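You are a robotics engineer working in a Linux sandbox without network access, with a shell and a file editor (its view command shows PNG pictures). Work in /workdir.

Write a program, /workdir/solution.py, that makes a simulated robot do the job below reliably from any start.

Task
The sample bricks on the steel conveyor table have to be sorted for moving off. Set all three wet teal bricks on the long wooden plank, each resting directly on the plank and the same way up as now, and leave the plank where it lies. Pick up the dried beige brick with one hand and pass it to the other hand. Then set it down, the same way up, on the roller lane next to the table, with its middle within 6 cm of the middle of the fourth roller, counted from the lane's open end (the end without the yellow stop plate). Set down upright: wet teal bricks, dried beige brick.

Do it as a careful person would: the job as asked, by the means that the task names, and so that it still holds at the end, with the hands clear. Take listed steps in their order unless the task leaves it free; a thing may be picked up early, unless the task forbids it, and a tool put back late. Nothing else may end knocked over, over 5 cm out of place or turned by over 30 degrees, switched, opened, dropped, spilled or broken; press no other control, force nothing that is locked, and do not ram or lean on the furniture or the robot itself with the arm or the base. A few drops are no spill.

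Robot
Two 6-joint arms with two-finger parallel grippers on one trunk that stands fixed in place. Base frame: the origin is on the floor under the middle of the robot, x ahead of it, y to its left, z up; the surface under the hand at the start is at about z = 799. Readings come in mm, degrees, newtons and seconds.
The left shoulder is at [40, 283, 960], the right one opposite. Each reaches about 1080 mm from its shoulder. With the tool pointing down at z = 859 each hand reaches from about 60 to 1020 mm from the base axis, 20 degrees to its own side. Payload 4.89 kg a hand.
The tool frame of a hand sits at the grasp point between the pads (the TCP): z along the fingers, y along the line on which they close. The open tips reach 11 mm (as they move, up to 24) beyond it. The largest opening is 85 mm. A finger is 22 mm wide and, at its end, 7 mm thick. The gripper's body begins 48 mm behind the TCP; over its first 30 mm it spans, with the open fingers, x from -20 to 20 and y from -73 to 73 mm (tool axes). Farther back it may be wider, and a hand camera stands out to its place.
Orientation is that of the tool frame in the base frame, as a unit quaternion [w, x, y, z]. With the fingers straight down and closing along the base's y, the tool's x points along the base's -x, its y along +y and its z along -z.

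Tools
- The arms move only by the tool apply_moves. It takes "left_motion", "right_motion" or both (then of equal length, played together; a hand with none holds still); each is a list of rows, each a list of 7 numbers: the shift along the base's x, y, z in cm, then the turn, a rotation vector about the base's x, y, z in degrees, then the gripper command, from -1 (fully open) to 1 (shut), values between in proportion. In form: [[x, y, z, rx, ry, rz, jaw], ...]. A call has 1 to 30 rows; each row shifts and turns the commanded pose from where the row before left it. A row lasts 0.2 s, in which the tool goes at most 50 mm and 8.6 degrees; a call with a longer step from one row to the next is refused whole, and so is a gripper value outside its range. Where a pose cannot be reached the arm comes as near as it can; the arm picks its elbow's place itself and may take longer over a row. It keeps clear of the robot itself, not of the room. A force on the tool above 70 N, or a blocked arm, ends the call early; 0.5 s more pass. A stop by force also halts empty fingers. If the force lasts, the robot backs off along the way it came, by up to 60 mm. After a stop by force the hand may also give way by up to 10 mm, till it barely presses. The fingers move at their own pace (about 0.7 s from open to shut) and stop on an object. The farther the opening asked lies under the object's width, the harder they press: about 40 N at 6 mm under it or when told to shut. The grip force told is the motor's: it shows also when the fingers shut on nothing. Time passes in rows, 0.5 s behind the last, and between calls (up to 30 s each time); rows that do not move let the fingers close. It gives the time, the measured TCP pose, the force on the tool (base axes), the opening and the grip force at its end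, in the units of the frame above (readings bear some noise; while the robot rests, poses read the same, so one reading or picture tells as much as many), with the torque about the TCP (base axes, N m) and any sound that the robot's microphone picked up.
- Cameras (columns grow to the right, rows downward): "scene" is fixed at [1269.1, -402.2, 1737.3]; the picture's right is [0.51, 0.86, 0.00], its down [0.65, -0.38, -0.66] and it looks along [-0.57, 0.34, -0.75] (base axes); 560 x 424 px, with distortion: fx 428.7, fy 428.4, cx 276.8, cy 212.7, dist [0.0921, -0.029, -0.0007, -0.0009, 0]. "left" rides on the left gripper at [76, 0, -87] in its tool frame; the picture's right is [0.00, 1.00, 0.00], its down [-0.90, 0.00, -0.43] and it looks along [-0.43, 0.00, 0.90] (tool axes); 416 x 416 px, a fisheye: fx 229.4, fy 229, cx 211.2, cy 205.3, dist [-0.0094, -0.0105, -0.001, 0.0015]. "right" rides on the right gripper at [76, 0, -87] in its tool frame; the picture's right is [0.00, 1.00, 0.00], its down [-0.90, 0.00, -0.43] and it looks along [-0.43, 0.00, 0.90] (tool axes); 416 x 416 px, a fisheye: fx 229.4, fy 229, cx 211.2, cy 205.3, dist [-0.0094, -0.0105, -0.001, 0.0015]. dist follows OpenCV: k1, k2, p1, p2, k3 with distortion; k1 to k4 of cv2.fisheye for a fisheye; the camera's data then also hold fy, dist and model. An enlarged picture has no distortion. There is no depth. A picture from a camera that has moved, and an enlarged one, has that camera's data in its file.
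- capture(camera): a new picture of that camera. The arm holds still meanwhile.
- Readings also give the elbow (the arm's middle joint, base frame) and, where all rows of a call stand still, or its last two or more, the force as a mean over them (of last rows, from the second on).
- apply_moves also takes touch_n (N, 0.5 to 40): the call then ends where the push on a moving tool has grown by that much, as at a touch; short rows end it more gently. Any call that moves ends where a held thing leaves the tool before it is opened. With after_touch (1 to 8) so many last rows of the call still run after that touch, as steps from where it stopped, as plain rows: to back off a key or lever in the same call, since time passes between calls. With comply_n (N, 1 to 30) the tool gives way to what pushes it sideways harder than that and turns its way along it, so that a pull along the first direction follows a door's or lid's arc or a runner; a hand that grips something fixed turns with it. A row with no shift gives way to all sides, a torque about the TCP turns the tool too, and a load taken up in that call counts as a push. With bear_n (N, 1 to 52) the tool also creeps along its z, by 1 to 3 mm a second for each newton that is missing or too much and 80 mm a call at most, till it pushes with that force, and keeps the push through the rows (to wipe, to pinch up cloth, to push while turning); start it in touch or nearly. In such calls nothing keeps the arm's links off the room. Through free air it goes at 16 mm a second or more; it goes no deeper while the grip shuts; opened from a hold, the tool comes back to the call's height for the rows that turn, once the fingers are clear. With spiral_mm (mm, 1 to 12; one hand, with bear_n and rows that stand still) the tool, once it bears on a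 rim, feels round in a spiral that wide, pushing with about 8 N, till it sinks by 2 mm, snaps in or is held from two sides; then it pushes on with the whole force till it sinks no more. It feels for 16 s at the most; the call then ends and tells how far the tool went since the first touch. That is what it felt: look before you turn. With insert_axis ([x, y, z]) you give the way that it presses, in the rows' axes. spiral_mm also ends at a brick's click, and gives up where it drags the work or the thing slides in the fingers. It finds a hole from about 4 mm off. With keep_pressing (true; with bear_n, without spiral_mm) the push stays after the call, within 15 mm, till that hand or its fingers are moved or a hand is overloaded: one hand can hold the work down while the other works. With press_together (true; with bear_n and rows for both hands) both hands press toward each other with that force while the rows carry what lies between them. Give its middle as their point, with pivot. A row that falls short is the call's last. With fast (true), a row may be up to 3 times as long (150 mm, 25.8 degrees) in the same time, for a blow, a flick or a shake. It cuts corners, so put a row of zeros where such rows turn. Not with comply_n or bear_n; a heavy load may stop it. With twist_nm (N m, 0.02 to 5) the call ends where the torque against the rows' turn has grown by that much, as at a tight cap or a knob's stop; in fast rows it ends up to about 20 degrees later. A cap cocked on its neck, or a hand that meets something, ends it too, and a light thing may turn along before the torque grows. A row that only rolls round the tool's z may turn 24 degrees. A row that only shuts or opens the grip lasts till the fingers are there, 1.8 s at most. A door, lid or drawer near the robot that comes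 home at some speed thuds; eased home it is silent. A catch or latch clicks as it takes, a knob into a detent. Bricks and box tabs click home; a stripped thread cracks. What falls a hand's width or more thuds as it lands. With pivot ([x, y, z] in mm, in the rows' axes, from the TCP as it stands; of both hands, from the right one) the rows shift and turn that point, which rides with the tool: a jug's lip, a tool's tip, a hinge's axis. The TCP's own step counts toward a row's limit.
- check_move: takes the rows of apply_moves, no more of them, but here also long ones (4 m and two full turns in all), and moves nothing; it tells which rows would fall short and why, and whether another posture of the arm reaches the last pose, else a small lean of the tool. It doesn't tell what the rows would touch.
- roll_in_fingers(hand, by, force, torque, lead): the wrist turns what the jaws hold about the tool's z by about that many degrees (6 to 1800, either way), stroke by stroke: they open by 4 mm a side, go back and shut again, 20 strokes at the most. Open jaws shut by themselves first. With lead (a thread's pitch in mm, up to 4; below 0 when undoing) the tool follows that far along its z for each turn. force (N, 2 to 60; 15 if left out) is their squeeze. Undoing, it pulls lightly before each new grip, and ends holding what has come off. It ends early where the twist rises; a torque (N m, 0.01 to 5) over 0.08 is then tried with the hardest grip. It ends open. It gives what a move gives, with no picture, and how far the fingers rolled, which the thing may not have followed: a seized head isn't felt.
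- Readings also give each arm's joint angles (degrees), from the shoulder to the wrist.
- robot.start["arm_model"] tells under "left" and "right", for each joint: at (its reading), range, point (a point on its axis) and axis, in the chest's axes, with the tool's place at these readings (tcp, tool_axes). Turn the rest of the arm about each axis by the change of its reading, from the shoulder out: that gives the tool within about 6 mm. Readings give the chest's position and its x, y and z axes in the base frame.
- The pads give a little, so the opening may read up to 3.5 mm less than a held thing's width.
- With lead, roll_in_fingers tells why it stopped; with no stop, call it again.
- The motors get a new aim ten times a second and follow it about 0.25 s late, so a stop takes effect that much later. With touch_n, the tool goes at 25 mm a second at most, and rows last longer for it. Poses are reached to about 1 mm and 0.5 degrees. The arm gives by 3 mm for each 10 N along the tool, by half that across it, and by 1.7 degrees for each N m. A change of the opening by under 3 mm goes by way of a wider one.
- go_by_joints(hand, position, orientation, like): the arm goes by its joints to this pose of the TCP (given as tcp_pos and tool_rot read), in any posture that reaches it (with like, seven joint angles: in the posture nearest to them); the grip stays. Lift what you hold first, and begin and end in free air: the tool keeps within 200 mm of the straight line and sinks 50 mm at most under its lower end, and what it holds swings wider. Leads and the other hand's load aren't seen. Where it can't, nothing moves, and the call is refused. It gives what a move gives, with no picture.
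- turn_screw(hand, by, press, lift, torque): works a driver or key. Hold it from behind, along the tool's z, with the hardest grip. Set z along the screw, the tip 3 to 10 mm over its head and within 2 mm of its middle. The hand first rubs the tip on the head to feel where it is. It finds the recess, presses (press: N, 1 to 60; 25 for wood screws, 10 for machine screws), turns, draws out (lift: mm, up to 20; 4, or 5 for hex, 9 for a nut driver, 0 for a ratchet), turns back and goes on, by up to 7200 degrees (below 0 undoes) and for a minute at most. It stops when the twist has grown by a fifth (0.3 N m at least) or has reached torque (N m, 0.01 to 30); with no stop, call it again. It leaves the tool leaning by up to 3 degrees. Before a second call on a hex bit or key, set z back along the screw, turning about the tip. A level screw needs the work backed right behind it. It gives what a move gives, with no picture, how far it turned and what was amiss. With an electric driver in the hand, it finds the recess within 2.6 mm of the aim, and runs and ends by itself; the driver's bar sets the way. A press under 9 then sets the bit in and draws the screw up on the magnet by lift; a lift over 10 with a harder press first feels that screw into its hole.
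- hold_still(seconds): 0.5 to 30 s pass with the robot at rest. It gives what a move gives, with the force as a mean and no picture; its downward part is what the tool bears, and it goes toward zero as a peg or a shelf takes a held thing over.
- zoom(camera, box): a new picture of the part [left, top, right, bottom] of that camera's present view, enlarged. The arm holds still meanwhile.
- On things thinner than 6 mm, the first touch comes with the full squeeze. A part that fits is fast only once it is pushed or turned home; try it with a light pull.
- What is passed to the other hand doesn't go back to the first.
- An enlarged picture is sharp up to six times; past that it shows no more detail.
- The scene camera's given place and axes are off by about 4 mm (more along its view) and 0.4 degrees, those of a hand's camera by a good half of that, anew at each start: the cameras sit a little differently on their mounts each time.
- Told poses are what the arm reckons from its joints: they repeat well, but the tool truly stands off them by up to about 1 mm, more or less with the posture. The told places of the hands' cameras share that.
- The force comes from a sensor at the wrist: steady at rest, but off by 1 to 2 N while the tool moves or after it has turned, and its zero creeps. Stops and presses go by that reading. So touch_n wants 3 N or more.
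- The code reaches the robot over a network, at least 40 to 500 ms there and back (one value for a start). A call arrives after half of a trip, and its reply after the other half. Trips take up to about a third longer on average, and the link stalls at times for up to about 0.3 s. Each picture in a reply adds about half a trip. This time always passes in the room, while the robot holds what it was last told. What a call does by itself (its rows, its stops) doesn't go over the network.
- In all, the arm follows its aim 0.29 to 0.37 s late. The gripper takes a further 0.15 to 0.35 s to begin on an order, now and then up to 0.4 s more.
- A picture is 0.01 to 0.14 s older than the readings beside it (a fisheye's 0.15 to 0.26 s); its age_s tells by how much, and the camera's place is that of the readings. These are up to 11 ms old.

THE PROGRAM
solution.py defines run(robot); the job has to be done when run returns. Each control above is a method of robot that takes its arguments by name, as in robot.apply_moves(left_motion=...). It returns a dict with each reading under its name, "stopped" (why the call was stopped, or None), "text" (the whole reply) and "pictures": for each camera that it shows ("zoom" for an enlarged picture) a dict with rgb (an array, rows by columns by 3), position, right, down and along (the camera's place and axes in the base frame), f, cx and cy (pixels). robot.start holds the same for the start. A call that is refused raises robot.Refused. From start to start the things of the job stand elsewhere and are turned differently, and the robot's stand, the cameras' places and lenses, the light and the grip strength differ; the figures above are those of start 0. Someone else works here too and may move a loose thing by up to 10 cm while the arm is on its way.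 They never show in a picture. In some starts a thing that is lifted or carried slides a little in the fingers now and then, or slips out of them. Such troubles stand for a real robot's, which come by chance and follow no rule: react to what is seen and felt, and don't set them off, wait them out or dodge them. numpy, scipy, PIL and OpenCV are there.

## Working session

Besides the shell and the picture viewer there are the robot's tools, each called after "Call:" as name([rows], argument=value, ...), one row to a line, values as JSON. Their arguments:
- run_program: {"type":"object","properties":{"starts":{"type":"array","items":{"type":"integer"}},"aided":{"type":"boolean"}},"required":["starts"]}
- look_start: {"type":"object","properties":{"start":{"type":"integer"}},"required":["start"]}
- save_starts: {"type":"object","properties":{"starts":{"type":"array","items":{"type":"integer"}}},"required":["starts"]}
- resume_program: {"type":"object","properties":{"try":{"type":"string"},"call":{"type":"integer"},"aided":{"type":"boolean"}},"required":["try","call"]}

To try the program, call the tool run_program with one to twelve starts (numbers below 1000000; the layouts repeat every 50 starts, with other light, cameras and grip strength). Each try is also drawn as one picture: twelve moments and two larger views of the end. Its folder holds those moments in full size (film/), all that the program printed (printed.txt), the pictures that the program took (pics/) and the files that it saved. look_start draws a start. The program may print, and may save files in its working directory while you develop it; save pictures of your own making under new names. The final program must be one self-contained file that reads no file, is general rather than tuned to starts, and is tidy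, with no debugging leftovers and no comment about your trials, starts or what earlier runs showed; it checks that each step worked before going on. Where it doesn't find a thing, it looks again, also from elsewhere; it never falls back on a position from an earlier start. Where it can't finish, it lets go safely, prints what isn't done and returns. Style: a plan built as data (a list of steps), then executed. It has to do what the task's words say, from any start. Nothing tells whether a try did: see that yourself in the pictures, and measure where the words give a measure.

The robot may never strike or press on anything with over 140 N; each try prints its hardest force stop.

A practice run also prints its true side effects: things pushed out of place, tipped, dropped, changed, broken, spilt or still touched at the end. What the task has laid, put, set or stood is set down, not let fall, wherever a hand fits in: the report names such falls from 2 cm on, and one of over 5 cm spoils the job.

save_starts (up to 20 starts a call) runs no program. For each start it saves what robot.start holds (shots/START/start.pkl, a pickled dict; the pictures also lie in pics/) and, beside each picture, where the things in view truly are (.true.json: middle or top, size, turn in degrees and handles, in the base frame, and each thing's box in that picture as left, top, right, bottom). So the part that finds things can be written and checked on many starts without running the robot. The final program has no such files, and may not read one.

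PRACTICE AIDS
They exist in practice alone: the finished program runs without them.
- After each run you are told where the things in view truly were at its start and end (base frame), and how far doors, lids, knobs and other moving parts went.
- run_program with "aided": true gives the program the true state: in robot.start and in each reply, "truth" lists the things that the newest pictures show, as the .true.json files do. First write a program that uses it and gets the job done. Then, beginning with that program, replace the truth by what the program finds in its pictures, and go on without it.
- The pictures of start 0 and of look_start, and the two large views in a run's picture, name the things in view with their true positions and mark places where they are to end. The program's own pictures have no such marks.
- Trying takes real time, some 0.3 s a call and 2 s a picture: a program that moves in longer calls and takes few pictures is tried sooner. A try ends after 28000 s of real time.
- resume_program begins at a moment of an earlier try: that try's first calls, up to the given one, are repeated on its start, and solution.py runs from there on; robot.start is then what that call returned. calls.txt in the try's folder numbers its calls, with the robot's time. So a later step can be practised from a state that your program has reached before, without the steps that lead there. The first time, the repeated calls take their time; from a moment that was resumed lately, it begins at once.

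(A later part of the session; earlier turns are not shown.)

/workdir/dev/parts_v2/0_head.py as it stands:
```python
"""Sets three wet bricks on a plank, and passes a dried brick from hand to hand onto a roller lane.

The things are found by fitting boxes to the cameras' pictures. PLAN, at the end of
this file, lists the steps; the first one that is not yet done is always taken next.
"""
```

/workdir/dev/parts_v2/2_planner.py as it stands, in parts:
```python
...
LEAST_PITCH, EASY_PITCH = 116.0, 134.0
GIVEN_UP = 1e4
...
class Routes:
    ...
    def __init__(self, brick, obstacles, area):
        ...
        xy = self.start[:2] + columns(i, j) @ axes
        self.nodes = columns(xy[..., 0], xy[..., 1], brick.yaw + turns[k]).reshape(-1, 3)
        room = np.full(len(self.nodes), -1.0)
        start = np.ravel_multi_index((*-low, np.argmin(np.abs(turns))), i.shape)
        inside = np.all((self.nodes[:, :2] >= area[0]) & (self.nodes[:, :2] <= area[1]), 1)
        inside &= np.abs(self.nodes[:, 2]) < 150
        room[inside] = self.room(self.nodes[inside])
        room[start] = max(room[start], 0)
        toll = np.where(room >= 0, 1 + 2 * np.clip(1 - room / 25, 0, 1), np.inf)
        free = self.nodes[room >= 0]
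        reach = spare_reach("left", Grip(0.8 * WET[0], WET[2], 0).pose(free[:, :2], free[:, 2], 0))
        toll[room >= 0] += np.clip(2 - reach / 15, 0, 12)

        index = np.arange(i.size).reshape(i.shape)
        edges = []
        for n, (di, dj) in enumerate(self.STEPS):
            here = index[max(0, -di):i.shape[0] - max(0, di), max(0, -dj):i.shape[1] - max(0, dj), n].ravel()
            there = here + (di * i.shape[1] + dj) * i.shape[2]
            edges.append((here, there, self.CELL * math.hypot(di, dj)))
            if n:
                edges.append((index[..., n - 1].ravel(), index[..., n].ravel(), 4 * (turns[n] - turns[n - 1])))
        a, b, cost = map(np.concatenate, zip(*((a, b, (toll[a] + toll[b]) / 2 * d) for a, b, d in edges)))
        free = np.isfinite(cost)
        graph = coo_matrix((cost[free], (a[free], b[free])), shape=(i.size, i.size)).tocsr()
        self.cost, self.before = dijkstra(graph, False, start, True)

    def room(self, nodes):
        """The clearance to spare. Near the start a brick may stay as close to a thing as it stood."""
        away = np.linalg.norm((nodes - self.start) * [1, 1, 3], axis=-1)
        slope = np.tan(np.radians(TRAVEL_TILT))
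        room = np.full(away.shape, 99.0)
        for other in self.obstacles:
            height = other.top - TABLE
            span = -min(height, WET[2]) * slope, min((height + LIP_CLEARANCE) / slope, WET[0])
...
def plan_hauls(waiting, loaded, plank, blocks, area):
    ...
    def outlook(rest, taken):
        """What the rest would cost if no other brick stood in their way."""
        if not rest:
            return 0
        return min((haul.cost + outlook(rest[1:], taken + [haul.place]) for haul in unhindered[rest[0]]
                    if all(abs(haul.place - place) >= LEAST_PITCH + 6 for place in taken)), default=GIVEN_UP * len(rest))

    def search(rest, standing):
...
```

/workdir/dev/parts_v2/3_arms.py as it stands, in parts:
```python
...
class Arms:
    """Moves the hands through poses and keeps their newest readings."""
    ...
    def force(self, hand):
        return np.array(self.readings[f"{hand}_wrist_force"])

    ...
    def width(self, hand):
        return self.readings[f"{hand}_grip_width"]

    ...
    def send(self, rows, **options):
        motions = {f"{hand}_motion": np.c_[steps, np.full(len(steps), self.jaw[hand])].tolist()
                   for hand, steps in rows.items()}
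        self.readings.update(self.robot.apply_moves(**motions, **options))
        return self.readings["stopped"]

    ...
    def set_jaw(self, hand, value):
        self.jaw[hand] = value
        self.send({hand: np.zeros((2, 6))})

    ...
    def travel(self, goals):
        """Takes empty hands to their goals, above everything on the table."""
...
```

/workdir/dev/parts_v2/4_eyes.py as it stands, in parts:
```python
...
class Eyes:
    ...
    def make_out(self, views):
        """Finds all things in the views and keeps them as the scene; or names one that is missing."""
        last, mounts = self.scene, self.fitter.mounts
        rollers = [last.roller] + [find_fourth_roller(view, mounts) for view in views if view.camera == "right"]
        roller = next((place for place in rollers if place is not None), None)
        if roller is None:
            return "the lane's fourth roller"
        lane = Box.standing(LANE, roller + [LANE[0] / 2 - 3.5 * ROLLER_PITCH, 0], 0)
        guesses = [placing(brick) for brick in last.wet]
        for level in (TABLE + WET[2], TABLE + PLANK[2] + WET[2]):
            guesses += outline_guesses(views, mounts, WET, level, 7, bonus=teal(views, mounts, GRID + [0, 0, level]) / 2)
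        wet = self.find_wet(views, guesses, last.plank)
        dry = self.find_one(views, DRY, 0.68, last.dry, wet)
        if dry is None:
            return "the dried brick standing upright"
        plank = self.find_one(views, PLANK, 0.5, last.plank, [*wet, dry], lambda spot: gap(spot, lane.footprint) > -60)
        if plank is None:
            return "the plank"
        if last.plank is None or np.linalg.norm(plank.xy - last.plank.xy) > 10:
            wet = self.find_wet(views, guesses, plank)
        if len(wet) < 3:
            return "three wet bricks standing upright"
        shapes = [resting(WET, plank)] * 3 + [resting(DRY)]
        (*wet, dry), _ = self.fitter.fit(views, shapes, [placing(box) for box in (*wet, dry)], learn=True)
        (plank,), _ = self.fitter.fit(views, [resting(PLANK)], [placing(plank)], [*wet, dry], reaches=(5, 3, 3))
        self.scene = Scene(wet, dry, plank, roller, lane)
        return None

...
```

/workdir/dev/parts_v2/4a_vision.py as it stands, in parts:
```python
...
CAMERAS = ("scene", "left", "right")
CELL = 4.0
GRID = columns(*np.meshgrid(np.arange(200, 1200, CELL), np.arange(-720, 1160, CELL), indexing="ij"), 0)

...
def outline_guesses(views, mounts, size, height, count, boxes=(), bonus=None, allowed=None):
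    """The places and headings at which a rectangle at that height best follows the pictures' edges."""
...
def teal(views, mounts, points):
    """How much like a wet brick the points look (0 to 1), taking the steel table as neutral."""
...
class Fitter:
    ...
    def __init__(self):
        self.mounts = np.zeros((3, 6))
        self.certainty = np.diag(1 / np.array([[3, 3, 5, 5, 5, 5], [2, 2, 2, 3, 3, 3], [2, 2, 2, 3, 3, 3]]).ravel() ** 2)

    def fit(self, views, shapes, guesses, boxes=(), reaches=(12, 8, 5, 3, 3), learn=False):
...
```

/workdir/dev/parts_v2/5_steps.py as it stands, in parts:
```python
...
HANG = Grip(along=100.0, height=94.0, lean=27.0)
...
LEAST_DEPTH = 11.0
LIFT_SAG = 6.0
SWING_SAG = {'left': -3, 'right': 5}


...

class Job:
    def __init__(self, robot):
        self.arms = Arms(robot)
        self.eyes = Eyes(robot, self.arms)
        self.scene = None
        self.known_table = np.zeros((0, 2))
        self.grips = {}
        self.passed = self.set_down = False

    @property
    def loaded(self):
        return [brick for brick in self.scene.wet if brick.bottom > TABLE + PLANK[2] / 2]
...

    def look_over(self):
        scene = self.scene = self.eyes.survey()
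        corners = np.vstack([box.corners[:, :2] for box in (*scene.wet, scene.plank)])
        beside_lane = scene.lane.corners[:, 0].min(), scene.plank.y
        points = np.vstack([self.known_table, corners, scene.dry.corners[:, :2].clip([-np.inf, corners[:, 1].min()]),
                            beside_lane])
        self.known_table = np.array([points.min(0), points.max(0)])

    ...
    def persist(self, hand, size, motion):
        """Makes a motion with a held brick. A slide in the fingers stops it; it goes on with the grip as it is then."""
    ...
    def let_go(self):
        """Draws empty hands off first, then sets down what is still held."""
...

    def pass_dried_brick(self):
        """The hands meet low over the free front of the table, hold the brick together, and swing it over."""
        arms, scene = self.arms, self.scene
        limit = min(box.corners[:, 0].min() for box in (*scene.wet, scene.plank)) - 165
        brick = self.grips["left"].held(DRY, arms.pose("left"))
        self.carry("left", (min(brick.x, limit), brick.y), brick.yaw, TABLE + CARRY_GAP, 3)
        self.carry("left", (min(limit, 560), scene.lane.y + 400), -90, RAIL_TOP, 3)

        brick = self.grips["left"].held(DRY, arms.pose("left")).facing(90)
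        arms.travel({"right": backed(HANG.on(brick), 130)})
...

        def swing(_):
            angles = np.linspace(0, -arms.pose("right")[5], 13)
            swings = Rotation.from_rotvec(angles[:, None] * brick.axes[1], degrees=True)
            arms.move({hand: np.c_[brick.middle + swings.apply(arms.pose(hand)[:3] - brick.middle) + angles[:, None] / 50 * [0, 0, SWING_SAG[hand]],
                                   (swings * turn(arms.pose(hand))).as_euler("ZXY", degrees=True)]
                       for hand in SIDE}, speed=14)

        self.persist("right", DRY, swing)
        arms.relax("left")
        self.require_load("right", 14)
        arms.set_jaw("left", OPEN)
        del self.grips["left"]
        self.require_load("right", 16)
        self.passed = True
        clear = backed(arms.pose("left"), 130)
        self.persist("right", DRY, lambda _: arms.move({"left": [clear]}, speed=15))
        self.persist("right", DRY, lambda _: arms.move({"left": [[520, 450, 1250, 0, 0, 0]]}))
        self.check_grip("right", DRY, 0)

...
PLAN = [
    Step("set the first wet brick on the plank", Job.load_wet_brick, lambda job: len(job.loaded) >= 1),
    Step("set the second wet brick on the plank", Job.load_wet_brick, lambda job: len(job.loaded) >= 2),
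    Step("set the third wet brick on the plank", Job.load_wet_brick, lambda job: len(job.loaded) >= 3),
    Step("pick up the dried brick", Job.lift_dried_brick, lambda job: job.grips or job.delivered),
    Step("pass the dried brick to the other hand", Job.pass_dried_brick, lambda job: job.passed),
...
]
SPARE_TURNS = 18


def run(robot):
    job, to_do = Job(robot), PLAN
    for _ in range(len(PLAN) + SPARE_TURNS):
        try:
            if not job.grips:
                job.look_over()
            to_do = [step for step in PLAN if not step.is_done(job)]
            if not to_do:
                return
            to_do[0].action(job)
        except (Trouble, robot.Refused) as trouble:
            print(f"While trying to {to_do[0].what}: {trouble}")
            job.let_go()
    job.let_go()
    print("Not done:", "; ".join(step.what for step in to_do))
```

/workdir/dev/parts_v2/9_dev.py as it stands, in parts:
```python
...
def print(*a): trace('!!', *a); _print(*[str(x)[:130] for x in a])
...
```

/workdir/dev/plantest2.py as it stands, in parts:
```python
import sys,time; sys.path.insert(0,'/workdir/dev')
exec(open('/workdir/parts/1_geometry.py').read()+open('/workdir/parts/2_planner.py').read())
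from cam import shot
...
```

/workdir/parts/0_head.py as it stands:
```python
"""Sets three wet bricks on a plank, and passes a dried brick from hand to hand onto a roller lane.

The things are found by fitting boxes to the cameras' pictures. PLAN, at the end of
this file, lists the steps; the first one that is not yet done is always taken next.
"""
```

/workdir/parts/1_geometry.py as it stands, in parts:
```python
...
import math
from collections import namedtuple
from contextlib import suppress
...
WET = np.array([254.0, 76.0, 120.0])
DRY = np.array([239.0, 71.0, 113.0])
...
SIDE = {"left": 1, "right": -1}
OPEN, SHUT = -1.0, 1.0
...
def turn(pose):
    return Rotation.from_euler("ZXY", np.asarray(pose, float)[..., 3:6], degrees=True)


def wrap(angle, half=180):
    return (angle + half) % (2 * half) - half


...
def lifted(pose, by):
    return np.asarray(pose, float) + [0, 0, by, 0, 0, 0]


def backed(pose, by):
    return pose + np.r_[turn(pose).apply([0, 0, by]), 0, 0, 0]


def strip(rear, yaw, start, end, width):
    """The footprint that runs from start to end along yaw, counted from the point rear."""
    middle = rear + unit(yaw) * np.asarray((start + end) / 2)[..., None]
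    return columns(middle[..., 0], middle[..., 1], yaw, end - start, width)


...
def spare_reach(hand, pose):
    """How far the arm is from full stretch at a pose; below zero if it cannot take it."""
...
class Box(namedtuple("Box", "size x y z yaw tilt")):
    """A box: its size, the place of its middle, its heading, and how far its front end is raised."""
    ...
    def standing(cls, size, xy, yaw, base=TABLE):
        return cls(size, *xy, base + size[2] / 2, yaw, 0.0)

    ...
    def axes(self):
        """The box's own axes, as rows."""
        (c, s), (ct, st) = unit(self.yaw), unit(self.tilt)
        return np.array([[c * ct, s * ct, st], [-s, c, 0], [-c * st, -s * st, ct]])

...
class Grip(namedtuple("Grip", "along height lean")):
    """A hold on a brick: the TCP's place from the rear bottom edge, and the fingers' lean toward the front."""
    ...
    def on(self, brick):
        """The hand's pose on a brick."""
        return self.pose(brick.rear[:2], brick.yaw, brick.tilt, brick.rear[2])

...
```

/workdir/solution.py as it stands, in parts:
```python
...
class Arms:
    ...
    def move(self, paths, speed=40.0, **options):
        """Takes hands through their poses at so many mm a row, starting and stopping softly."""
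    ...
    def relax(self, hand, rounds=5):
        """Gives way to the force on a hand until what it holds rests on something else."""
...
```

```bash
cd /workdir; python3 - <<'E'
def sub(p, *pairs):
    s = open(p).read()
    for a, b in pairs:
        assert s.count(a) == 1, (p, a, s.count(a))
        s = s.replace(a, b)
    open(p, 'w').write(s)

sub('parts/0_head.py', ('this file, lists the steps; the first one that is not yet done is always taken next.\n"""\n',
    'this file, lists the steps; the first one that is not yet done is always taken next.\n"""\n'))
sub('parts/1_geometry.py', ("from collections import namedtuple", "from collections import Counter, namedtuple"))
sub('parts/2_planner.py',
("""        toll = np.where(room >= 0, 1 + 2 * np.clip(1 - room / 25, 0, 1), np.inf)
        free = self.nodes[room >= 0]
        reach = spare_reach("left", Grip(0.8 * WET[0], WET[2], 0).pose(free[:, :2], free[:, 2], 0))
        toll[room >= 0] += np.clip(2 - reach / 15, 0, 12)

""", """        toll = np.full(len(self.nodes), np.inf)
        toll[room >= 0] = self.toll(self.nodes[room >= 0], room[room >= 0])

"""),
("""        self.cost, self.before = dijkstra(graph, False, start, True)

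""", """        self.cost, self.before = dijkstra(graph, False, start, True)

    @staticmethod
    def toll(nodes, room):
        \"\"\"The cost of a mm of way: higher close to other things, and near the end of the arm's reach.\"\"\"
        reach = spare_reach("left", Grip(0.8 * WET[0], WET[2], 0).pose(nodes[:, :2], nodes[:, 2], 0))
        return 1 + 2 * np.clip(1 - room / 25, 0, 1) + np.clip(2 - reach / 15, 0, 12)

"""),
("""        return min((haul.cost + outlook(rest[1:], taken + [haul.place]) for haul in unhindered[rest[0]]
                    if all(abs(haul.place - place) >= LEAST_PITCH + 6 for place in taken)), default=GIVEN_UP * len(rest))
""", """        costs = [haul.cost + outlook(rest[1:], taken + [haul.place]) for haul in unhindered[rest[0]]
                 if all(abs(haul.place - place) >= LEAST_PITCH + 6 for place in taken)]
        return min(costs, default=GIVEN_UP * len(rest))
"""))
sub('parts/4a_vision.py',
("""        self.certainty = np.diag(1 / np.array([[3, 3, 5, 5, 5, 5], [2, 2, 2, 3, 3, 3], [2, 2, 2, 3, 3, 3]]).ravel() ** 2)
""", """        self.certainty = np.diag(1 / np.ravel(MOUNT_PLAY) ** 2)
"""),
("""CELL = 4.0
GRID""", """MOUNT_PLAY = ([3, 3, 5, 5, 5, 5], [2, 2, 2, 3, 3, 3], [2, 2, 2, 3, 3, 3])
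CELL = 4.0
GRID"""))
sub('parts/4_eyes.py',
("""            guesses += outline_guesses(views, mounts, WET, level, 7, bonus=teal(views, mounts, GRID + [0, 0, level]) / 2)
""", """            bonus = teal(views, mounts, GRID + [0, 0, level]) / 2
            guesses += outline_guesses(views, mounts, WET, level, 7, bonus=bonus)
"""))
sub('parts/5_steps.py',
("""LIFT_SAG = 6.0
SWING_SAG = {'left': -3, 'right': 5}
""", """PARKED = [520, 450, 1250, 0, 0, 0]
# An arm gives under load: a hand aims higher as it takes weight on, and lower as it sheds it.
LIFT_SAG = 6.0
SWING_SAG = {"left": -3.0, "right": 5.0}
"""),
("""class Job:
    def __init__""", """class Job:
    \"\"\"What is known of the job's state, and the steps that take it further.\"\"\"

    def __init__"""),
("""    def look_over(self):
""", """    def look_over(self):
        \"\"\"Finds all things anew. The table is known to reach as far as they have been seen to stand on it.\"\"\"
"""),
("""
        def swing(_):
            angles = np.linspace(0, -arms.pose("right")[5], 13)
            swings = Rotation.from_rotvec(angles[:, None] * brick.axes[1], degrees=True)
            arms.move({hand: np.c_[brick.middle + swings.apply(arms.pose(hand)[:3] - brick.middle) + angles[:, None] / 50 * [0, 0, SWING_SAG[hand]],
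                                   (swings * turn(arms.pose(hand))).as_euler("ZXY", degrees=True)]
                       for hand in SIDE}, speed=14)

        self.persist("right", DRY, swing)
        arms.relax("left")
""", """        self.persist("right", DRY, lambda _: self.swing_over(brick))

        arms.relax("left")
"""),
("""arms.move({"left": [[520, 450, 1250, 0, 0, 0]]})""", """arms.move({"left": [PARKED]})"""),
("""    def pass_dried_brick(self):
""", """    def swing_over(self, brick):
        \"\"\"Both hands turn the brick about its middle, till it hangs straight below the right one.\"\"\"
        angles = np.linspace(0, -self.arms.pose("right")[5], 13)
        swings = Rotation.from_rotvec(angles[:, None] * brick.axes[1], degrees=True)
        paths = {}
        for hand in SIDE:
            pose = self.arms.pose(hand)
            places = brick.middle + swings.apply(pose[:3] - brick.middle)
            places[:, 2] += SWING_SAG[hand] * angles / (2 * HANG.lean)
            paths[hand] = np.c_[places, (swings * turn(pose)).as_euler("ZXY", degrees=True)]
        self.arms.move(paths, speed=14)

    def pass_dried_brick(self):
"""),
("SPARE_TURNS = 18\n", "MOST_TURNS, MOST_SETBACKS = 36, 9\n"),
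("""    job, to_do = Job(robot), PLAN
    for _ in range(len(PLAN) + SPARE_TURNS):
""", """    job, to_do, setbacks = Job(robot), PLAN, Counter()
    for _ in range(MOST_TURNS):
"""),
("""            job.let_go()
    job.let_go()
""", """            job.let_go()
            setbacks[to_do[0]] += 1
            if setbacks[to_do[0]] == MOST_SETBACKS:
                break
    job.let_go()
"""))
E
cat > dev/build.sh <<'E'
cd /workdir/parts
python3 - $1 <<'P'
import sys
names = '1_geometry 2_planner 3_arms 4a_vision 4_eyes 5_steps'.split() + (['9_dev'] if sys.argv[1] == 'dev' else [])
read = lambda n: open(n + '.py').read().strip('\n')
open('../solution.py', 'w').write(read('0_head') + '\n' + '\n\n\n'.join(map(read, names)) + '\n')
P
python3 -B -c "import sys; sys.path.insert(0,'..'); import solution"
E
sh dev/build.sh final; wc solution.py; awk 'length>120{print FILENAME": "FNR": "length}' solution.py; python3 - <<'E'
import ast,re
src=open('/workdir/solution.py').read(); t=ast.parse(src)
names=[n.name for n in ast.walk(t) if isinstance(n,(ast.FunctionDef,ast.ClassDef))]+[x.id for n in t.body if isinstance(n,ast.Assign) for x in ast.walk(n.targets[0]) if isinstance(x,ast.Name)]
print('unused',[n for n in names if len(re.findall(r'\b'+n+r'\b',src))<2])
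E
```

```text
 1108  6644 54331 solution.py
unused []
```

Call:
run_program(starts=[52,53], aided=false)

```text
start 52: the program ran to its end; ended at 752 s after 391 calls; force stops 0; side effects: none; picture: runs/019_start52/film.png
truly, at the start (base frame, mm): wet brick middle [587.0, 424.0, 860.0], turned 0.0 degrees; wooden plank middle [830.0, 425.0, 811.0], turned 0.0 degrees; wet brick middle [672.0, -43.0, 860.0], turned 19.0 degrees; wet brick middle [589.0, 255.0, 860.0], turned -16.0 degrees; dried brick middle [624.0, 696.0, 856.0], turned -104.0 degrees; roller lane top [570.0, -330.0, 800.0], turned -90.0 degrees; second lane roller middle [519.0, -330.0, 780.0], turned to 0.0 degrees (shut 0.0, open 360.0); third lane roller middle [563.0, -330.0, 780.0], turned to 0.0 degrees (shut 0.0, open 360.0); first lane roller middle [475.0, -330.0, 780.0], turned to 0.0 degrees (shut 0.0, open 360.0); fourth lane roller middle [607.0, -330.0, 780.0], turned to 0.0 degrees (shut 0.0, open 360.0); fifth lane roller middle [651.0, -330.0, 780.0], turned to 0.0 degrees (shut 0.0, open 360.0); sixth lane roller middle [695.0, -330.0, 780.0], turned to 0.0 degrees (shut 0.0, open 360.0); seventh lane roller middle [739.0, -330.0, 780.0], turned to 0.0 degrees (shut 0.0, open 360.0)
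truly, at the end (base frame, mm): wet brick middle [810.0, 423.0, 882.0], turned 0.0 degrees; wooden plank middle [831.0, 425.0, 811.0], turned 0.0 degrees; wet brick middle [808.0, 137.0, 882.0], turned 0.0 degrees; wet brick middle [807.0, 288.0, 882.0], turned -1.0 degrees; dried brick middle [594.0, 594.0, 856.0], turned -105.0 degrees; roller lane top [570.0, -330.0, 800.0], turned -90.0 degrees; first lane roller middle [475.0, -330.0, 780.0], turned to 0.0 degrees (shut 0.0, open 360.0)
truly, parts that move: second lane roller turns from 0 (shut) to 360 (open) degrees: 0 at the start, 0 to 0 on the way, 0 at the end; third lane roller turns from 0 (shut) to 360 (open) degrees: 0 at the start, 0 to 0 on the way, 0 at the end; first lane roller turns from 0 (shut) to 360 (open) degrees: 0 at the start, 0 to 0 on the way, 0 at the end; fourth lane roller turns from 0 (shut) to 360 (open) degrees: 0 at the start, 0 to 0 on the way, 0 at the end; fifth lane roller turns from 0 (shut) to 360 (open) degrees: 0 at the start, 0 to 0 on the way, 0 at the end; sixth lane roller turns from 0 (shut) to 360 (open) degrees: 0 at the start, 0 to 0 on the way, 0 at the end; seventh lane roller turns from 0 (shut) to 360 (open) degrees: 0 at the start, 0 to 0 on the way, 0 at the end; start button slides from 0 (shut) to 5 (open) mm: -0 at the start, -0 to -0 on the way, -0 at the end
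While trying to set the second wet brick on the plank: the brick has slid to the finger tips and needs a new grip
While trying to pick up the dried brick: the brick has slid to the finger tips and needs a new grip
While trying to pick up the dried brick: the brick has slid to the finger tips and needs a new grip
While trying to pick up the dried brick: the brick has slid to the finger tips and needs a new grip
While trying to pick up the dried brick: the brick has slid to the finger tips and needs a new grip
While trying to pick up the dried brick: the brick has slid to the finger tips and needs a new grip
While trying to pick up the dried brick: the brick has slid to the finger tips and needs a new grip
While trying to pick up the dried brick: the brick has slid to the finger tips and needs a new grip
While trying to pick up the dried brick: the brick has slid to the finger tips and needs a new grip
While trying to pick up the dried brick: the brick has slid to the finger tips and needs a new grip
Not done: pick up the dried brick; pass the dried brick to the other hand; set the dried brick on the lane's fourth roller

start 53: the program ran to its end; ended at 330 s after 179 calls; force stops 0; side effects: none; picture: runs/019_start53/film.png
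truly, at the start (base frame, mm): wet brick middle [631.0, 475.0, 860.0], turned 29.0 degrees; wooden plank middle [903.0, 379.0, 811.0], turned 180.0 degrees; wet brick middle [696.0, -64.0, 860.0], turned -10.0 degrees; wet brick middle [683.0, 216.0, 860.0], turned 79.0 degrees; dried brick middle [648.0, 738.0, 856.0], turned 113.0 degrees; roller lane top [620.0, -330.0, 800.0], turned -90.0 degrees; first lane roller middle [525.0, -330.0, 780.0], turned to 0.0 degrees (shut 0.0, open 360.0); second lane roller middle [569.0, -330.0, 780.0], turned to 0.0 degrees (shut 0.0, open 360.0); third lane roller middle [613.0, -330.0, 780.0], turned to 0.0 degrees (shut 0.0, open 360.0); fourth lane roller middle [657.0, -330.0, 780.0], turned to 0.0 degrees (shut 0.0, open 360.0); fifth lane roller middle [701.0, -330.0, 780.0], turned to 0.0 degrees (shut 0.0, open 360.0); sixth lane roller middle [745.0, -330.0, 780.0], turned to 0.0 degrees (shut 0.0, open 360.0); seventh lane roller middle [789.0, -330.0, 780.0], turned to 0.0 degrees (shut 0.0, open 360.0)
truly, at the end (base frame, mm): wet brick middle [879.0, 430.0, 882.0], turned -1.0 degrees; wooden plank middle [904.0, 379.0, 811.0], turned 180.0 degrees; wet brick middle [881.0, 84.0, 882.0], turned -1.0 degrees; wet brick middle [881.0, 295.0, 882.0], turned 179.0 degrees; dried brick middle [663.0, -333.0, 856.0], turned 0.0 degrees
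truly, parts that move: first lane roller turns from 0 (shut) to 360 (open) degrees: 0 at the start, 0 to 0 on the way, -0 at the end; second lane roller turns from 0 (shut) to 360 (open) degrees: 0 at the start, 0 to 0 on the way, -0 at the end; third lane roller turns from 0 (shut) to 360 (open) degrees: 0 at the start, 0 to 0 on the way, -0 at the end; fourth lane roller turns from 0 (shut) to 360 (open) degrees: 0 at the start, 0 to 0 on the way, -0 at the end; fifth lane roller turns from 0 (shut) to 360 (open) degrees: 0 at the start, 0 to 0 on the way, -0 at the end; sixth lane roller turns from 0 (shut) to 360 (open) degrees: 0 at the start, 0 to 0 on the way, -0 at the end; seventh lane roller turns from 0 (shut) to 360 (open) degrees: 0 at the start, 0 to 0 on the way, -0 at the end; speed dial turns from -60 (shut) to 60 (open) degrees: 0 at the start, 0 to 0 on the way, 0 at the end
```

View /workdir/runs/019_start52/film.png

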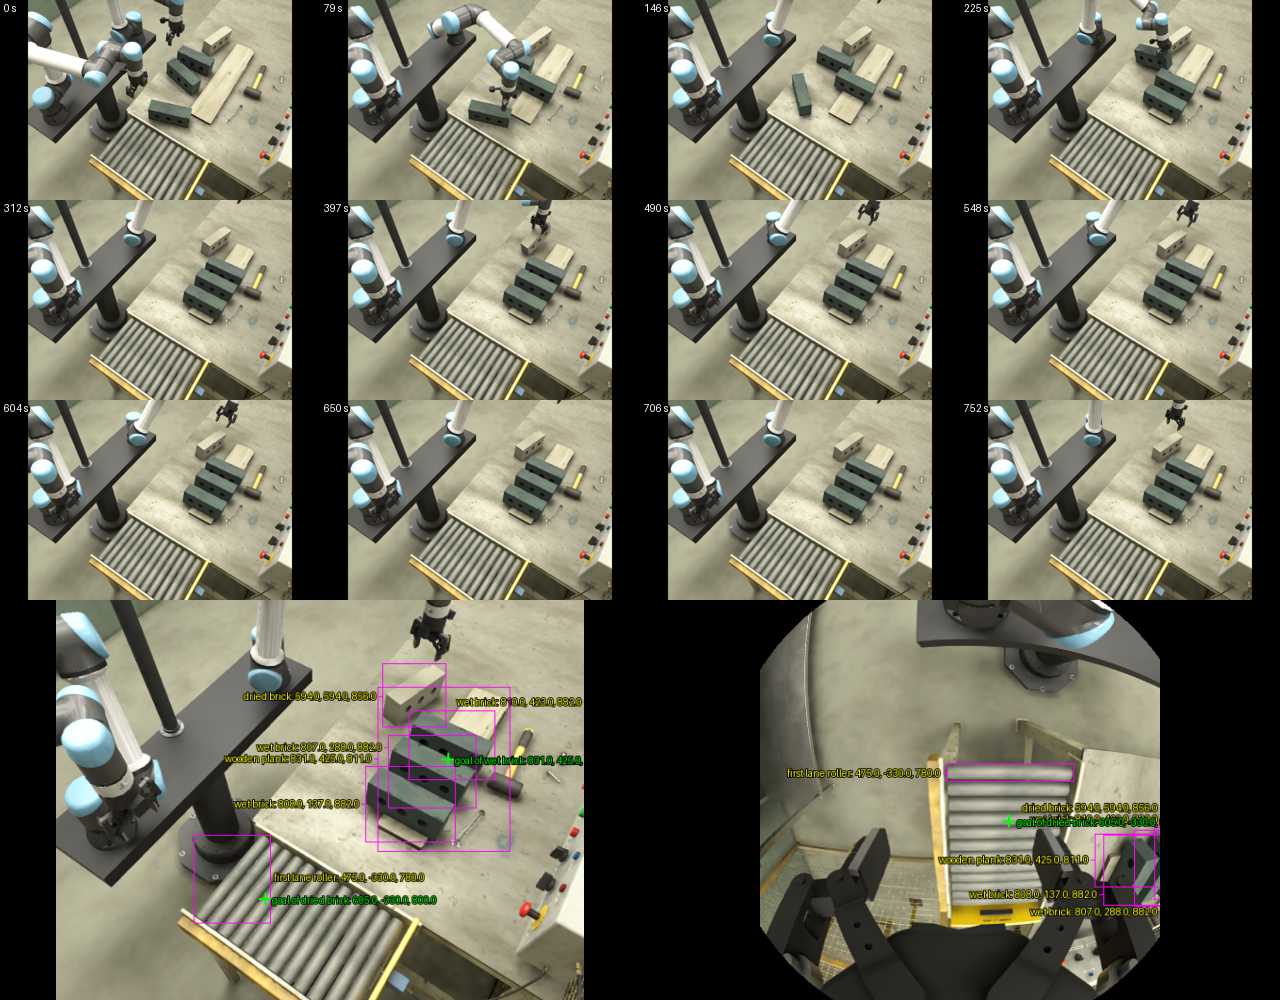

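```bash
cd /workdir; ls runs/019_start52; sed -n '110,190p' runs/019_start52/calls.txt | tr '\n' ';' | sed 's/apply_moves/am/g; s/capture/c/g'; echo; for r in runs/01[1-5]*; do [ -f $r/trace.txt ] && echo -n "$(basename $r | sed 's/.*start//'):$(grep -m1 -o ' g [0-9]*' $r/trace.txt | tr -d ' g') "; done
```

```text
calls.txt
film
film.png
pics
printed.txt
solution.py
110 211.3 s am;111 211.4 s c;112 211.5 s c;113 213.7 s am;114 213.8 s c;115 213.9 s c;116 217.6 s am;117 220.1 s am;118 223.6 s am;119 225.0 s am;120 225.1 s c;121 225.2 s c;122 225.6 s c;123 225.7 s c;124 231.0 s am;125 236.2 s am;126 237.7 s am;127 239.3 s am;128 241.7 s am;129 243.7 s am;130 247.4 s am;131 247.5 s c;132 247.6 s c;133 251.2 s am;134 251.3 s c;135 254.9 s am;136 255.0 s c;137 255.2 s c;138 255.3 s c;139 265.7 s am;140 265.8 s c;141 265.9 s c;142 268.2 s am;143 268.2 s c;144 268.4 s c;145 272.2 s am;146 274.6 s am;147 281.0 s am;148 284.3 s am;149 284.4 s c;150 284.5 s c;151 286.7 s am;152 288.5 s am;153 290.3 s am;154 292.0 s am;155 293.9 s am;156 295.0 s hold_still;157 298.1 s am;158 300.0 s am;159 304.6 s am;160 304.7 s c;161 304.8 s c;162 308.4 s am;163 308.5 s c;164 312.1 s am;165 312.2 s c;166 312.3 s c;167 312.4 s c;168 323.1 s am;169 323.1 s c;170 323.2 s c;171 325.5 s am;172 325.6 s c;173 325.7 s c;174 329.3 s am;175 331.8 s am;176 339.1 s am;177 341.4 s am;178 341.5 s c;179 341.8 s c;180 343.9 s am;181 345.7 s am;182 347.4 s am;183 349.6 s am;184 350.6 s hold_still;185 353.7 s am;186 355.7 s am;187 360.2 s am;188 360.3 s c;189 360.4 s c;190 364.0 s am;
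50: 51: 54: 57: 58: 59: 60: 61: 63: 65: 66: 67: 14:32 9:23 1:20 3:21 57:44 58:43 60:38 61:36 50:21 54:33 57:44 59:43 62:43 63:28 64:29 65:42 66:42 67:35 
```

```bash
cd /workdir; cp solution.py dev/final_v1.py; cat > dev/exp3.py <<'E'

np.set_printoptions(precision=1, suppress=True, linewidth=220)
def run(robot):
    A = Arms(robot); h = 'left'; out = open('trace.txt', 'w')
    def P(*a): print(*a, file=out, flush=True)
    def dry(tr=None): return [t for t in tr or A.readings['truth'] if 'dried' in t['name']][0]
    A.travel({h: [560, 600, 1100, -90, 0, 0]})
    first = True
    for depth, under in ((19, None), (19, 9), (19, 14), (-4, None), (2, None), (8, None), (14, None), (26, None)):
        A.readings['truth'] = robot.capture(camera=h)['truth']; t = dry()
        if t['tilt'] > 5: P('fallen', t); return
        b = Box.standing(DRY, t['centre'][:2], wrap(t['yaw'] + 90, 90) - 90)
        g = Grip(119.5, 113 - depth, 0).on(b)
        A.travel({h: backed(g, 70)}); A.set_jaw(h, OPEN); f0 = A.force(h)
        try: A.move({h: [g]}, speed=5, touch_n=7)
        except Trouble: P('touched at', A.pose(h)[2] - g[2])
        if first:
            for u in (3, 6, 9, 12, 16, 22, 35, 55, 71):
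                A.set_jaw(h, 1 - 2 * (71 - u) / 85); A.send({h: np.zeros((4, 6))}); P('under', u, A.readings[h + '_grasp_force'], A.width(h))
            first = False
        A.set_jaw(h, SHUT if under is None else 1 - 2 * (71 - under) / 85); line = []; g0 = A.readings[h + '_grasp_force']
        for i in range(10):
            st = A.send({h: np.array([[0, 0, 0.1, 0, 0, 0]] * 2 + [[0] * 6] * 2)}); t = dry(); p = A.pose(h)
            line.append(f"{f0[2] - A.force(h)[2]:.0f}/{t['foot_top_z'][0] - 800:.0f}/{-turn(p).inv().apply(t['centre'] - p[:3])[2]:.0f}")
            if st or -turn(p).inv().apply(t['centre'] - p[:3])[2] > 56.5 - depth + 8: break
        P(depth, under, 'g', g0, A.readings[h + '_grasp_force'], 'w', A.width(h), 'tilt', t['tilt'], 'F/foot/in', *line)
        with suppress(Trouble):
            A.move({h: [lifted(A.pose(h), -(t['foot_top_z'][0] - 800) - 4)]}, speed=3)
        A.set_jaw(h, OPEN)
        with suppress(Trouble): A.move({h: [backed(A.pose(h), 70)]})
        A.travel({h: [*b.xy, 1050, b.yaw, 0, 0]})
E
cat parts/0_head.py parts/1_geometry.py parts/3_arms.py dev/exp3.py > solution.py; python3 -B -c "import solution"
```

```text
(no output)
```

Call:
run_program(starts=[52], aided=true)

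```text
start 52: the program ran to its end; ended at 275 s after 164 calls; force stops 0; side effects: none; picture: runs/020_start52/film.png
truly, at the start (base frame, mm): wet brick middle [587.0, 424.0, 860.0], turned 0.0 degrees; wooden plank middle [830.0, 425.0, 811.0], turned 0.0 degrees; wet brick middle [672.0, -43.0, 860.0], turned 19.0 degrees; wet brick middle [589.0, 255.0, 860.0], turned -16.0 degrees; dried brick middle [624.0, 696.0, 856.0], turned -104.0 degrees; roller lane top [570.0, -330.0, 800.0], turned -90.0 degrees; second lane roller middle [519.0, -330.0, 780.0], turned to 0.0 degrees (shut 0.0, open 360.0); third lane roller middle [563.0, -330.0, 780.0], turned to 0.0 degrees (shut 0.0, open 360.0); first lane roller middle [475.0, -330.0, 780.0], turned to 0.0 degrees (shut 0.0, open 360.0); fourth lane roller middle [607.0, -330.0, 780.0], turned to 0.0 degrees (shut 0.0, open 360.0); fifth lane roller middle [651.0, -330.0, 780.0], turned to 0.0 degrees (shut 0.0, open 360.0); sixth lane roller middle [695.0, -330.0, 780.0], turned to 0.0 degrees (shut 0.0, open 360.0); seventh lane roller middle [739.0, -330.0, 780.0], turned to 0.0 degrees (shut 0.0, open 360.0)
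truly, at the end (base frame, mm): wet brick middle [587.0, 424.0, 860.0], turned 0.0 degrees; wooden plank middle [830.0, 425.0, 811.0], turned 0.0 degrees; wet brick middle [672.0, -43.0, 860.0], turned 19.0 degrees; wet brick middle [589.0, 255.0, 860.0], turned -16.0 degrees; dried brick middle [626.0, 698.0, 856.0], turned -104.0 degrees; roller lane top [570.0, -330.0, 800.0], turned -90.0 degrees; second lane roller middle [519.0, -330.0, 780.0], turned to 0.0 degrees (shut 0.0, open 360.0); third lane roller middle [563.0, -330.0, 780.0], turned to 0.0 degrees (shut 0.0, open 360.0); first lane roller middle [475.0, -330.0, 780.0], turned to 0.0 degrees (shut 0.0, open 360.0); fourth lane roller middle [607.0, -330.0, 780.0], turned to 0.0 degrees (shut 0.0, open 360.0); fifth lane roller middle [651.0, -330.0, 780.0], turned to 0.0 degrees (shut 0.0, open 360.0); sixth lane roller middle [695.0, -330.0, 780.0], turned to 0.0 degrees (shut 0.0, open 360.0); seventh lane roller middle [739.0, -330.0, 780.0], turned to 0.0 degrees (shut 0.0, open 360.0)
truly, parts that move: second lane roller turns from 0 (shut) to 360 (open) degrees: 0 at the start, 0 to 0 on the way, 0 at the end; third lane roller turns from 0 (shut) to 360 (open) degrees: 0 at the start, 0 to 0 on the way, 0 at the end; first lane roller turns from 0 (shut) to 360 (open) degrees: 0 at the start, 0 to 0 on the way, 0 at the end; fourth lane roller turns from 0 (shut) to 360 (open) degrees: 0 at the start, 0 to 0 on the way, 0 at the end; fifth lane roller turns from 0 (shut) to 360 (open) degrees: 0 at the start, 0 to 0 on the way, 0 at the end; sixth lane roller turns from 0 (shut) to 360 (open) degrees: 0 at the start, 0 to 0 on the way, 0 at the end; seventh lane roller turns from 0 (shut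) to 360 (open) degrees: 0 at the start, 0 to 0 on the way, 0 at the end
```

```bash
cd /workdir; cat runs/020_start52/trace.txt | sed 's/  */ /g'; ls runs/019_start52/pics | head -80 | tr '\n' ' '
```

```text
under 3 9.2 71.8
under 6 13.2 71.8
under 9 22.7 71.8
under 12 22.3 71.8
under 16 22.5 71.8
under 22 22.4 71.8
under 35 22.8 71.8
under 55 22.9 71.8
under 71 23.0 71.8
19 None g 22.6 22.5 w 71.0 tilt 0 F/foot/in 4/0/38 10/0/38 18/0/38 22/0/38 25/0/39 29/0/40 30/0/43 29/0/45 29/0/47
19 9 g 20.2 20.6 w 71.0 tilt 0 F/foot/in 3/0/38 4/0/38 9/0/39 13/0/39 18/0/39 26/0/39 25/0/43 25/0/45 25/0/47
19 14 g 23.2 22.8 w 71.0 tilt 0 F/foot/in 4/0/38 12/0/38 14/0/38 21/0/38 26/0/39 29/0/40 29/0/43 29/0/44 28/0/46
-4 None g 23.6 23.1 w 71.0 tilt 0 F/foot/in 4/0/61 11/0/61 16/0/62 21/0/62 28/0/62 30/0/63 29/0/65 26/0/68 30/0/69
2 None g 22.8 22.6 w 71.0 tilt 0 F/foot/in 3/0/55 11/0/55 15/0/55 20/0/55 25/0/55 27/0/58 28/0/59 28/0/61 29/0/62 27/0/65
8 None g 22.7 22.1 w 71.0 tilt 0 F/foot/in 2/0/49 11/0/49 14/0/49 20/0/50 24/0/50 28/0/50 25/0/54 30/0/54 28/0/58
14 None g 23.6 22.5 w 71.0 tilt 0 F/foot/in 4/0/42 10/0/42 14/0/43 21/0/43 28/0/43 28/0/45 29/0/47 30/0/49 27/0/52
26 None g 22.7 22.9 w 71.0 tilt 0 F/foot/in 5/0/31 14/0/31 17/0/31 21/0/31 27/0/32 30/0/33 27/0/36 31/0/37 28/0/40
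000_left.json 000_left.png 000_right.json 000_right.png 000_scene.json 000_scene.png 002_left.json 002_left.png 003_right.json 003_right.png 006_left.json 006_left.png 008_left.json 008_left.png 009_right.json 009_right.png 010_scene.json 010_scene.png 013_left.json 013_left.png 014_scene.json 014_scene.png 016_left.json 016_left.png 017_scene.json 017_scene.png 024_left.json 024_left.png 025_scene.json 025_scene.png 026_left.json 026_left.png 027_scene.json 027_scene.png 039_left.json 039_left.png 040_right.json 040_right.png 042_left.json 042_left.png 045_left.json 045_left.png 046_right.json 046_right.png 047_scene.json 047_scene.png 050_left.json 050_left.png 051_scene.json 051_scene.png 053_left.json 053_left.png 054_scene.json 054_scene.png 061_left.json 061_left.png 062_scene.json 062_scene.png 065_left.json 065_left.png 066_scene.json 066_scene.png 068_left.json 068_left.png 070_scene.json 070_scene.png 073_left.json 073_left.png 074_scene.json 074_scene.png 091_left.json 091_left.png 092_right.json 092_right.png 094_left.json 094_left.png 097_left.json 097_left.png 098_right.json 098_right.png 
```

```bash
cd /workdir; ls runs/019_start52/pics | grep png | sed -n '52,70p' | tr '\n' ' '; python3 - <<'E'
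from PIL import Image
import glob
fs=[f for f in sorted(glob.glob('runs/019_start52/pics/*left.png')) if 134<=int(f.split('/')[-1][:3])<=150]
print(fs)
ims=[Image.open(f).resize((624,624),Image.LANCZOS) for f in fs[:4]]
o=Image.new('RGB',(1248,1248))
for i,m in enumerate(ims): o.paste(m,(624*(i%2),624*(i//2)))
o.save('dev/v.png')
E
```

```text
128_left.png 130_left.png 131_right.png 132_scene.png 134_left.png 135_scene.png 137_left.png 138_scene.png 143_left.png 144_scene.png 145_left.png 146_scene.png 155_left.png 156_right.png 159_left.png 161_left.png 162_right.png 163_scene.png 165_left.png ['runs/019_start52/pics/134_left.png', 'runs/019_start52/pics/137_left.png', 'runs/019_start52/pics/143_left.png', 'runs/019_start52/pics/145_left.png']
```

View /workdir/dev/v.png

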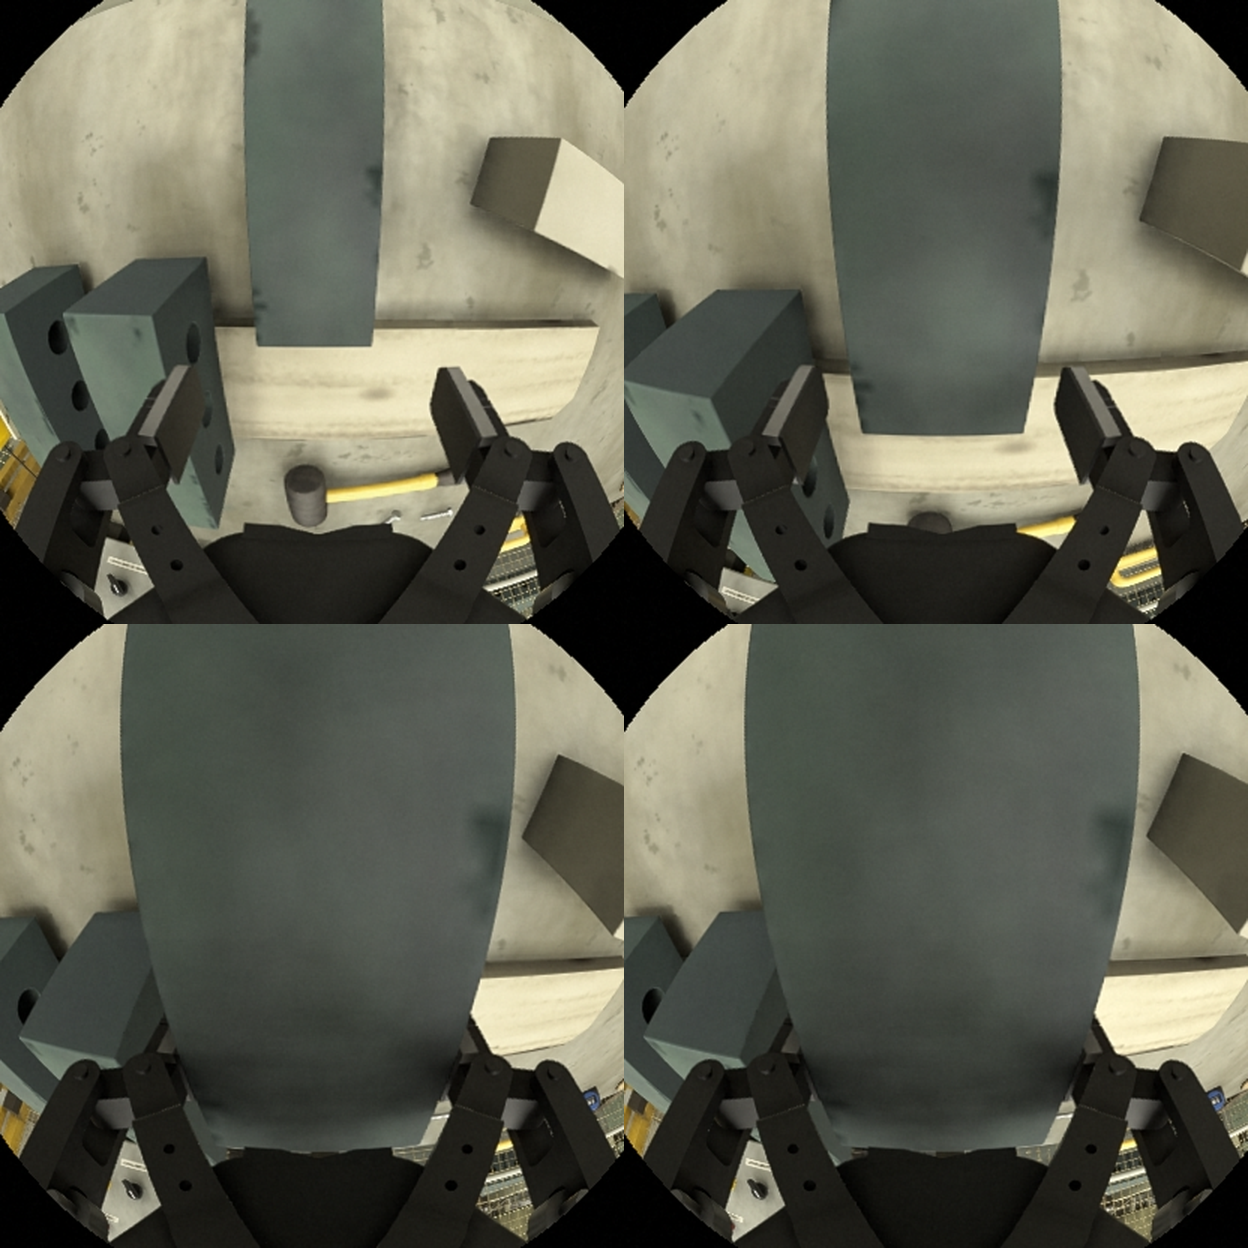

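```bash
cd /workdir; cat > dev/exp4.py <<'E'

np.set_printoptions(precision=1, suppress=True, linewidth=220)
def run(robot):
    A = Arms(robot); h = 'left'; out = open('trace.txt', 'w')
    def P(*a): print(*a, file=out, flush=True)
    def dry(tr=None): return [t for t in tr or A.readings['truth'] if 'dried' in t['name']][0]
    A.travel({h: [560, 600, 1100, -90, 0, 0]})
    A.readings['truth'] = robot.capture(camera=h)['truth']; t = dry(); P(t)
    b = Box.standing(DRY, t['centre'][:2], wrap(t['yaw'] + 90, 90) - 90)
    A.set_jaw(h, SHUT)
    def at(along, off, roll=74):
        tip = b.middle + b.axes[0] * along - b.axes[1] * (35.5 + off)
        return backed(np.r_[tip, b.yaw, roll, 0], 24)
    A.move({h: [lifted(at(0, 60), 200), at(0, 60)]}, speed=25)
    robot.capture(camera=h); robot.capture(camera='scene')
    for along in (0, 35):
        A.move({h: [at(along, 15)]}, speed=10)
        robot.capture(camera=h)
        try: A.move({h: [at(along, -14)]}, speed=3, touch_n=5)
        except Trouble as e: P('touch', str(e)[:80])
        tip = backed(A.pose(h), -24)[:3]
        P(along, 'tip in brick', b.axes @ (tip - b.middle), A.force(h), dry()['centre'])
        robot.capture(camera=h)
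        A.move({h: [at(along, 15)]}, speed=10)
    A.move({h: [lifted(at(0, 60), 200)]}, speed=25)
E
cat parts/0_head.py parts/1_geometry.py parts/3_arms.py dev/exp4.py > solution.py; python3 -B -c "import solution"
```

```text
(no output)
```

Call:
run_program(starts=[52], aided=true)

```text
start 52: the program ran to its end; ended at 31 s after 19 calls; force stops 0; side effects: none; picture: runs/021_start52/film.png
truly, at the start (base frame, mm): wet brick middle [587.0, 424.0, 860.0], turned 0.0 degrees; wooden plank middle [830.0, 425.0, 811.0], turned 0.0 degrees; wet brick middle [672.0, -43.0, 860.0], turned 19.0 degrees; wet brick middle [589.0, 255.0, 860.0], turned -16.0 degrees; dried brick middle [624.0, 696.0, 856.0], turned -104.0 degrees; roller lane top [570.0, -330.0, 800.0], turned -90.0 degrees; second lane roller middle [519.0, -330.0, 780.0], turned to 0.0 degrees (shut 0.0, open 360.0); third lane roller middle [563.0, -330.0, 780.0], turned to 0.0 degrees (shut 0.0, open 360.0); first lane roller middle [475.0, -330.0, 780.0], turned to 0.0 degrees (shut 0.0, open 360.0); fourth lane roller middle [607.0, -330.0, 780.0], turned to 0.0 degrees (shut 0.0, open 360.0); fifth lane roller middle [651.0, -330.0, 780.0], turned to 0.0 degrees (shut 0.0, open 360.0); sixth lane roller middle [695.0, -330.0, 780.0], turned to 0.0 degrees (shut 0.0, open 360.0); seventh lane roller middle [739.0, -330.0, 780.0], turned to 0.0 degrees (shut 0.0, open 360.0)
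truly, at the end (base frame, mm): wet brick middle [587.0, 424.0, 860.0], turned 0.0 degrees; wooden plank middle [830.0, 425.0, 811.0], turned 0.0 degrees; wet brick middle [672.0, -43.0, 860.0], turned 19.0 degrees; wet brick middle [589.0, 255.0, 860.0], turned -16.0 degrees; dried brick middle [624.0, 696.0, 856.0], turned -104.0 degrees; roller lane top [570.0, -330.0, 800.0], turned -90.0 degrees; second lane roller middle [519.0, -330.0, 780.0], turned to 0.0 degrees (shut 0.0, open 360.0); third lane roller middle [563.0, -330.0, 780.0], turned to 0.0 degrees (shut 0.0, open 360.0); first lane roller middle [475.0, -330.0, 780.0], turned to 0.0 degrees (shut 0.0, open 360.0); fourth lane roller middle [607.0, -330.0, 780.0], turned to 0.0 degrees (shut 0.0, open 360.0); fifth lane roller middle [651.0, -330.0, 780.0], turned to 0.0 degrees (shut 0.0, open 360.0); sixth lane roller middle [695.0, -330.0, 780.0], turned to 0.0 degrees (shut 0.0, open 360.0); seventh lane roller middle [739.0, -330.0, 780.0], turned to 0.0 degrees (shut 0.0, open 360.0)
truly, parts that move: second lane roller turns from 0 (shut) to 360 (open) degrees: 0 at the start, 0 to 0 on the way, 0 at the end; third lane roller turns from 0 (shut) to 360 (open) degrees: 0 at the start, 0 to 0 on the way, 0 at the end; first lane roller turns from 0 (shut) to 360 (open) degrees: 0 at the start, 0 to 0 on the way, 0 at the end; fourth lane roller turns from 0 (shut) to 360 (open) degrees: 0 at the start, 0 to 0 on the way, 0 at the end; fifth lane roller turns from 0 (shut) to 360 (open) degrees: 0 at the start, 0 to 0 on the way, 0 at the end; sixth lane roller turns from 0 (shut) to 360 (open) degrees: 0 at the start, 0 to 0 on the way, 0 at the end; seventh lane roller turns from 0 (shut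) to 360 (open) degrees: 0 at the start, 0 to 0 on the way, 0 at the end
```

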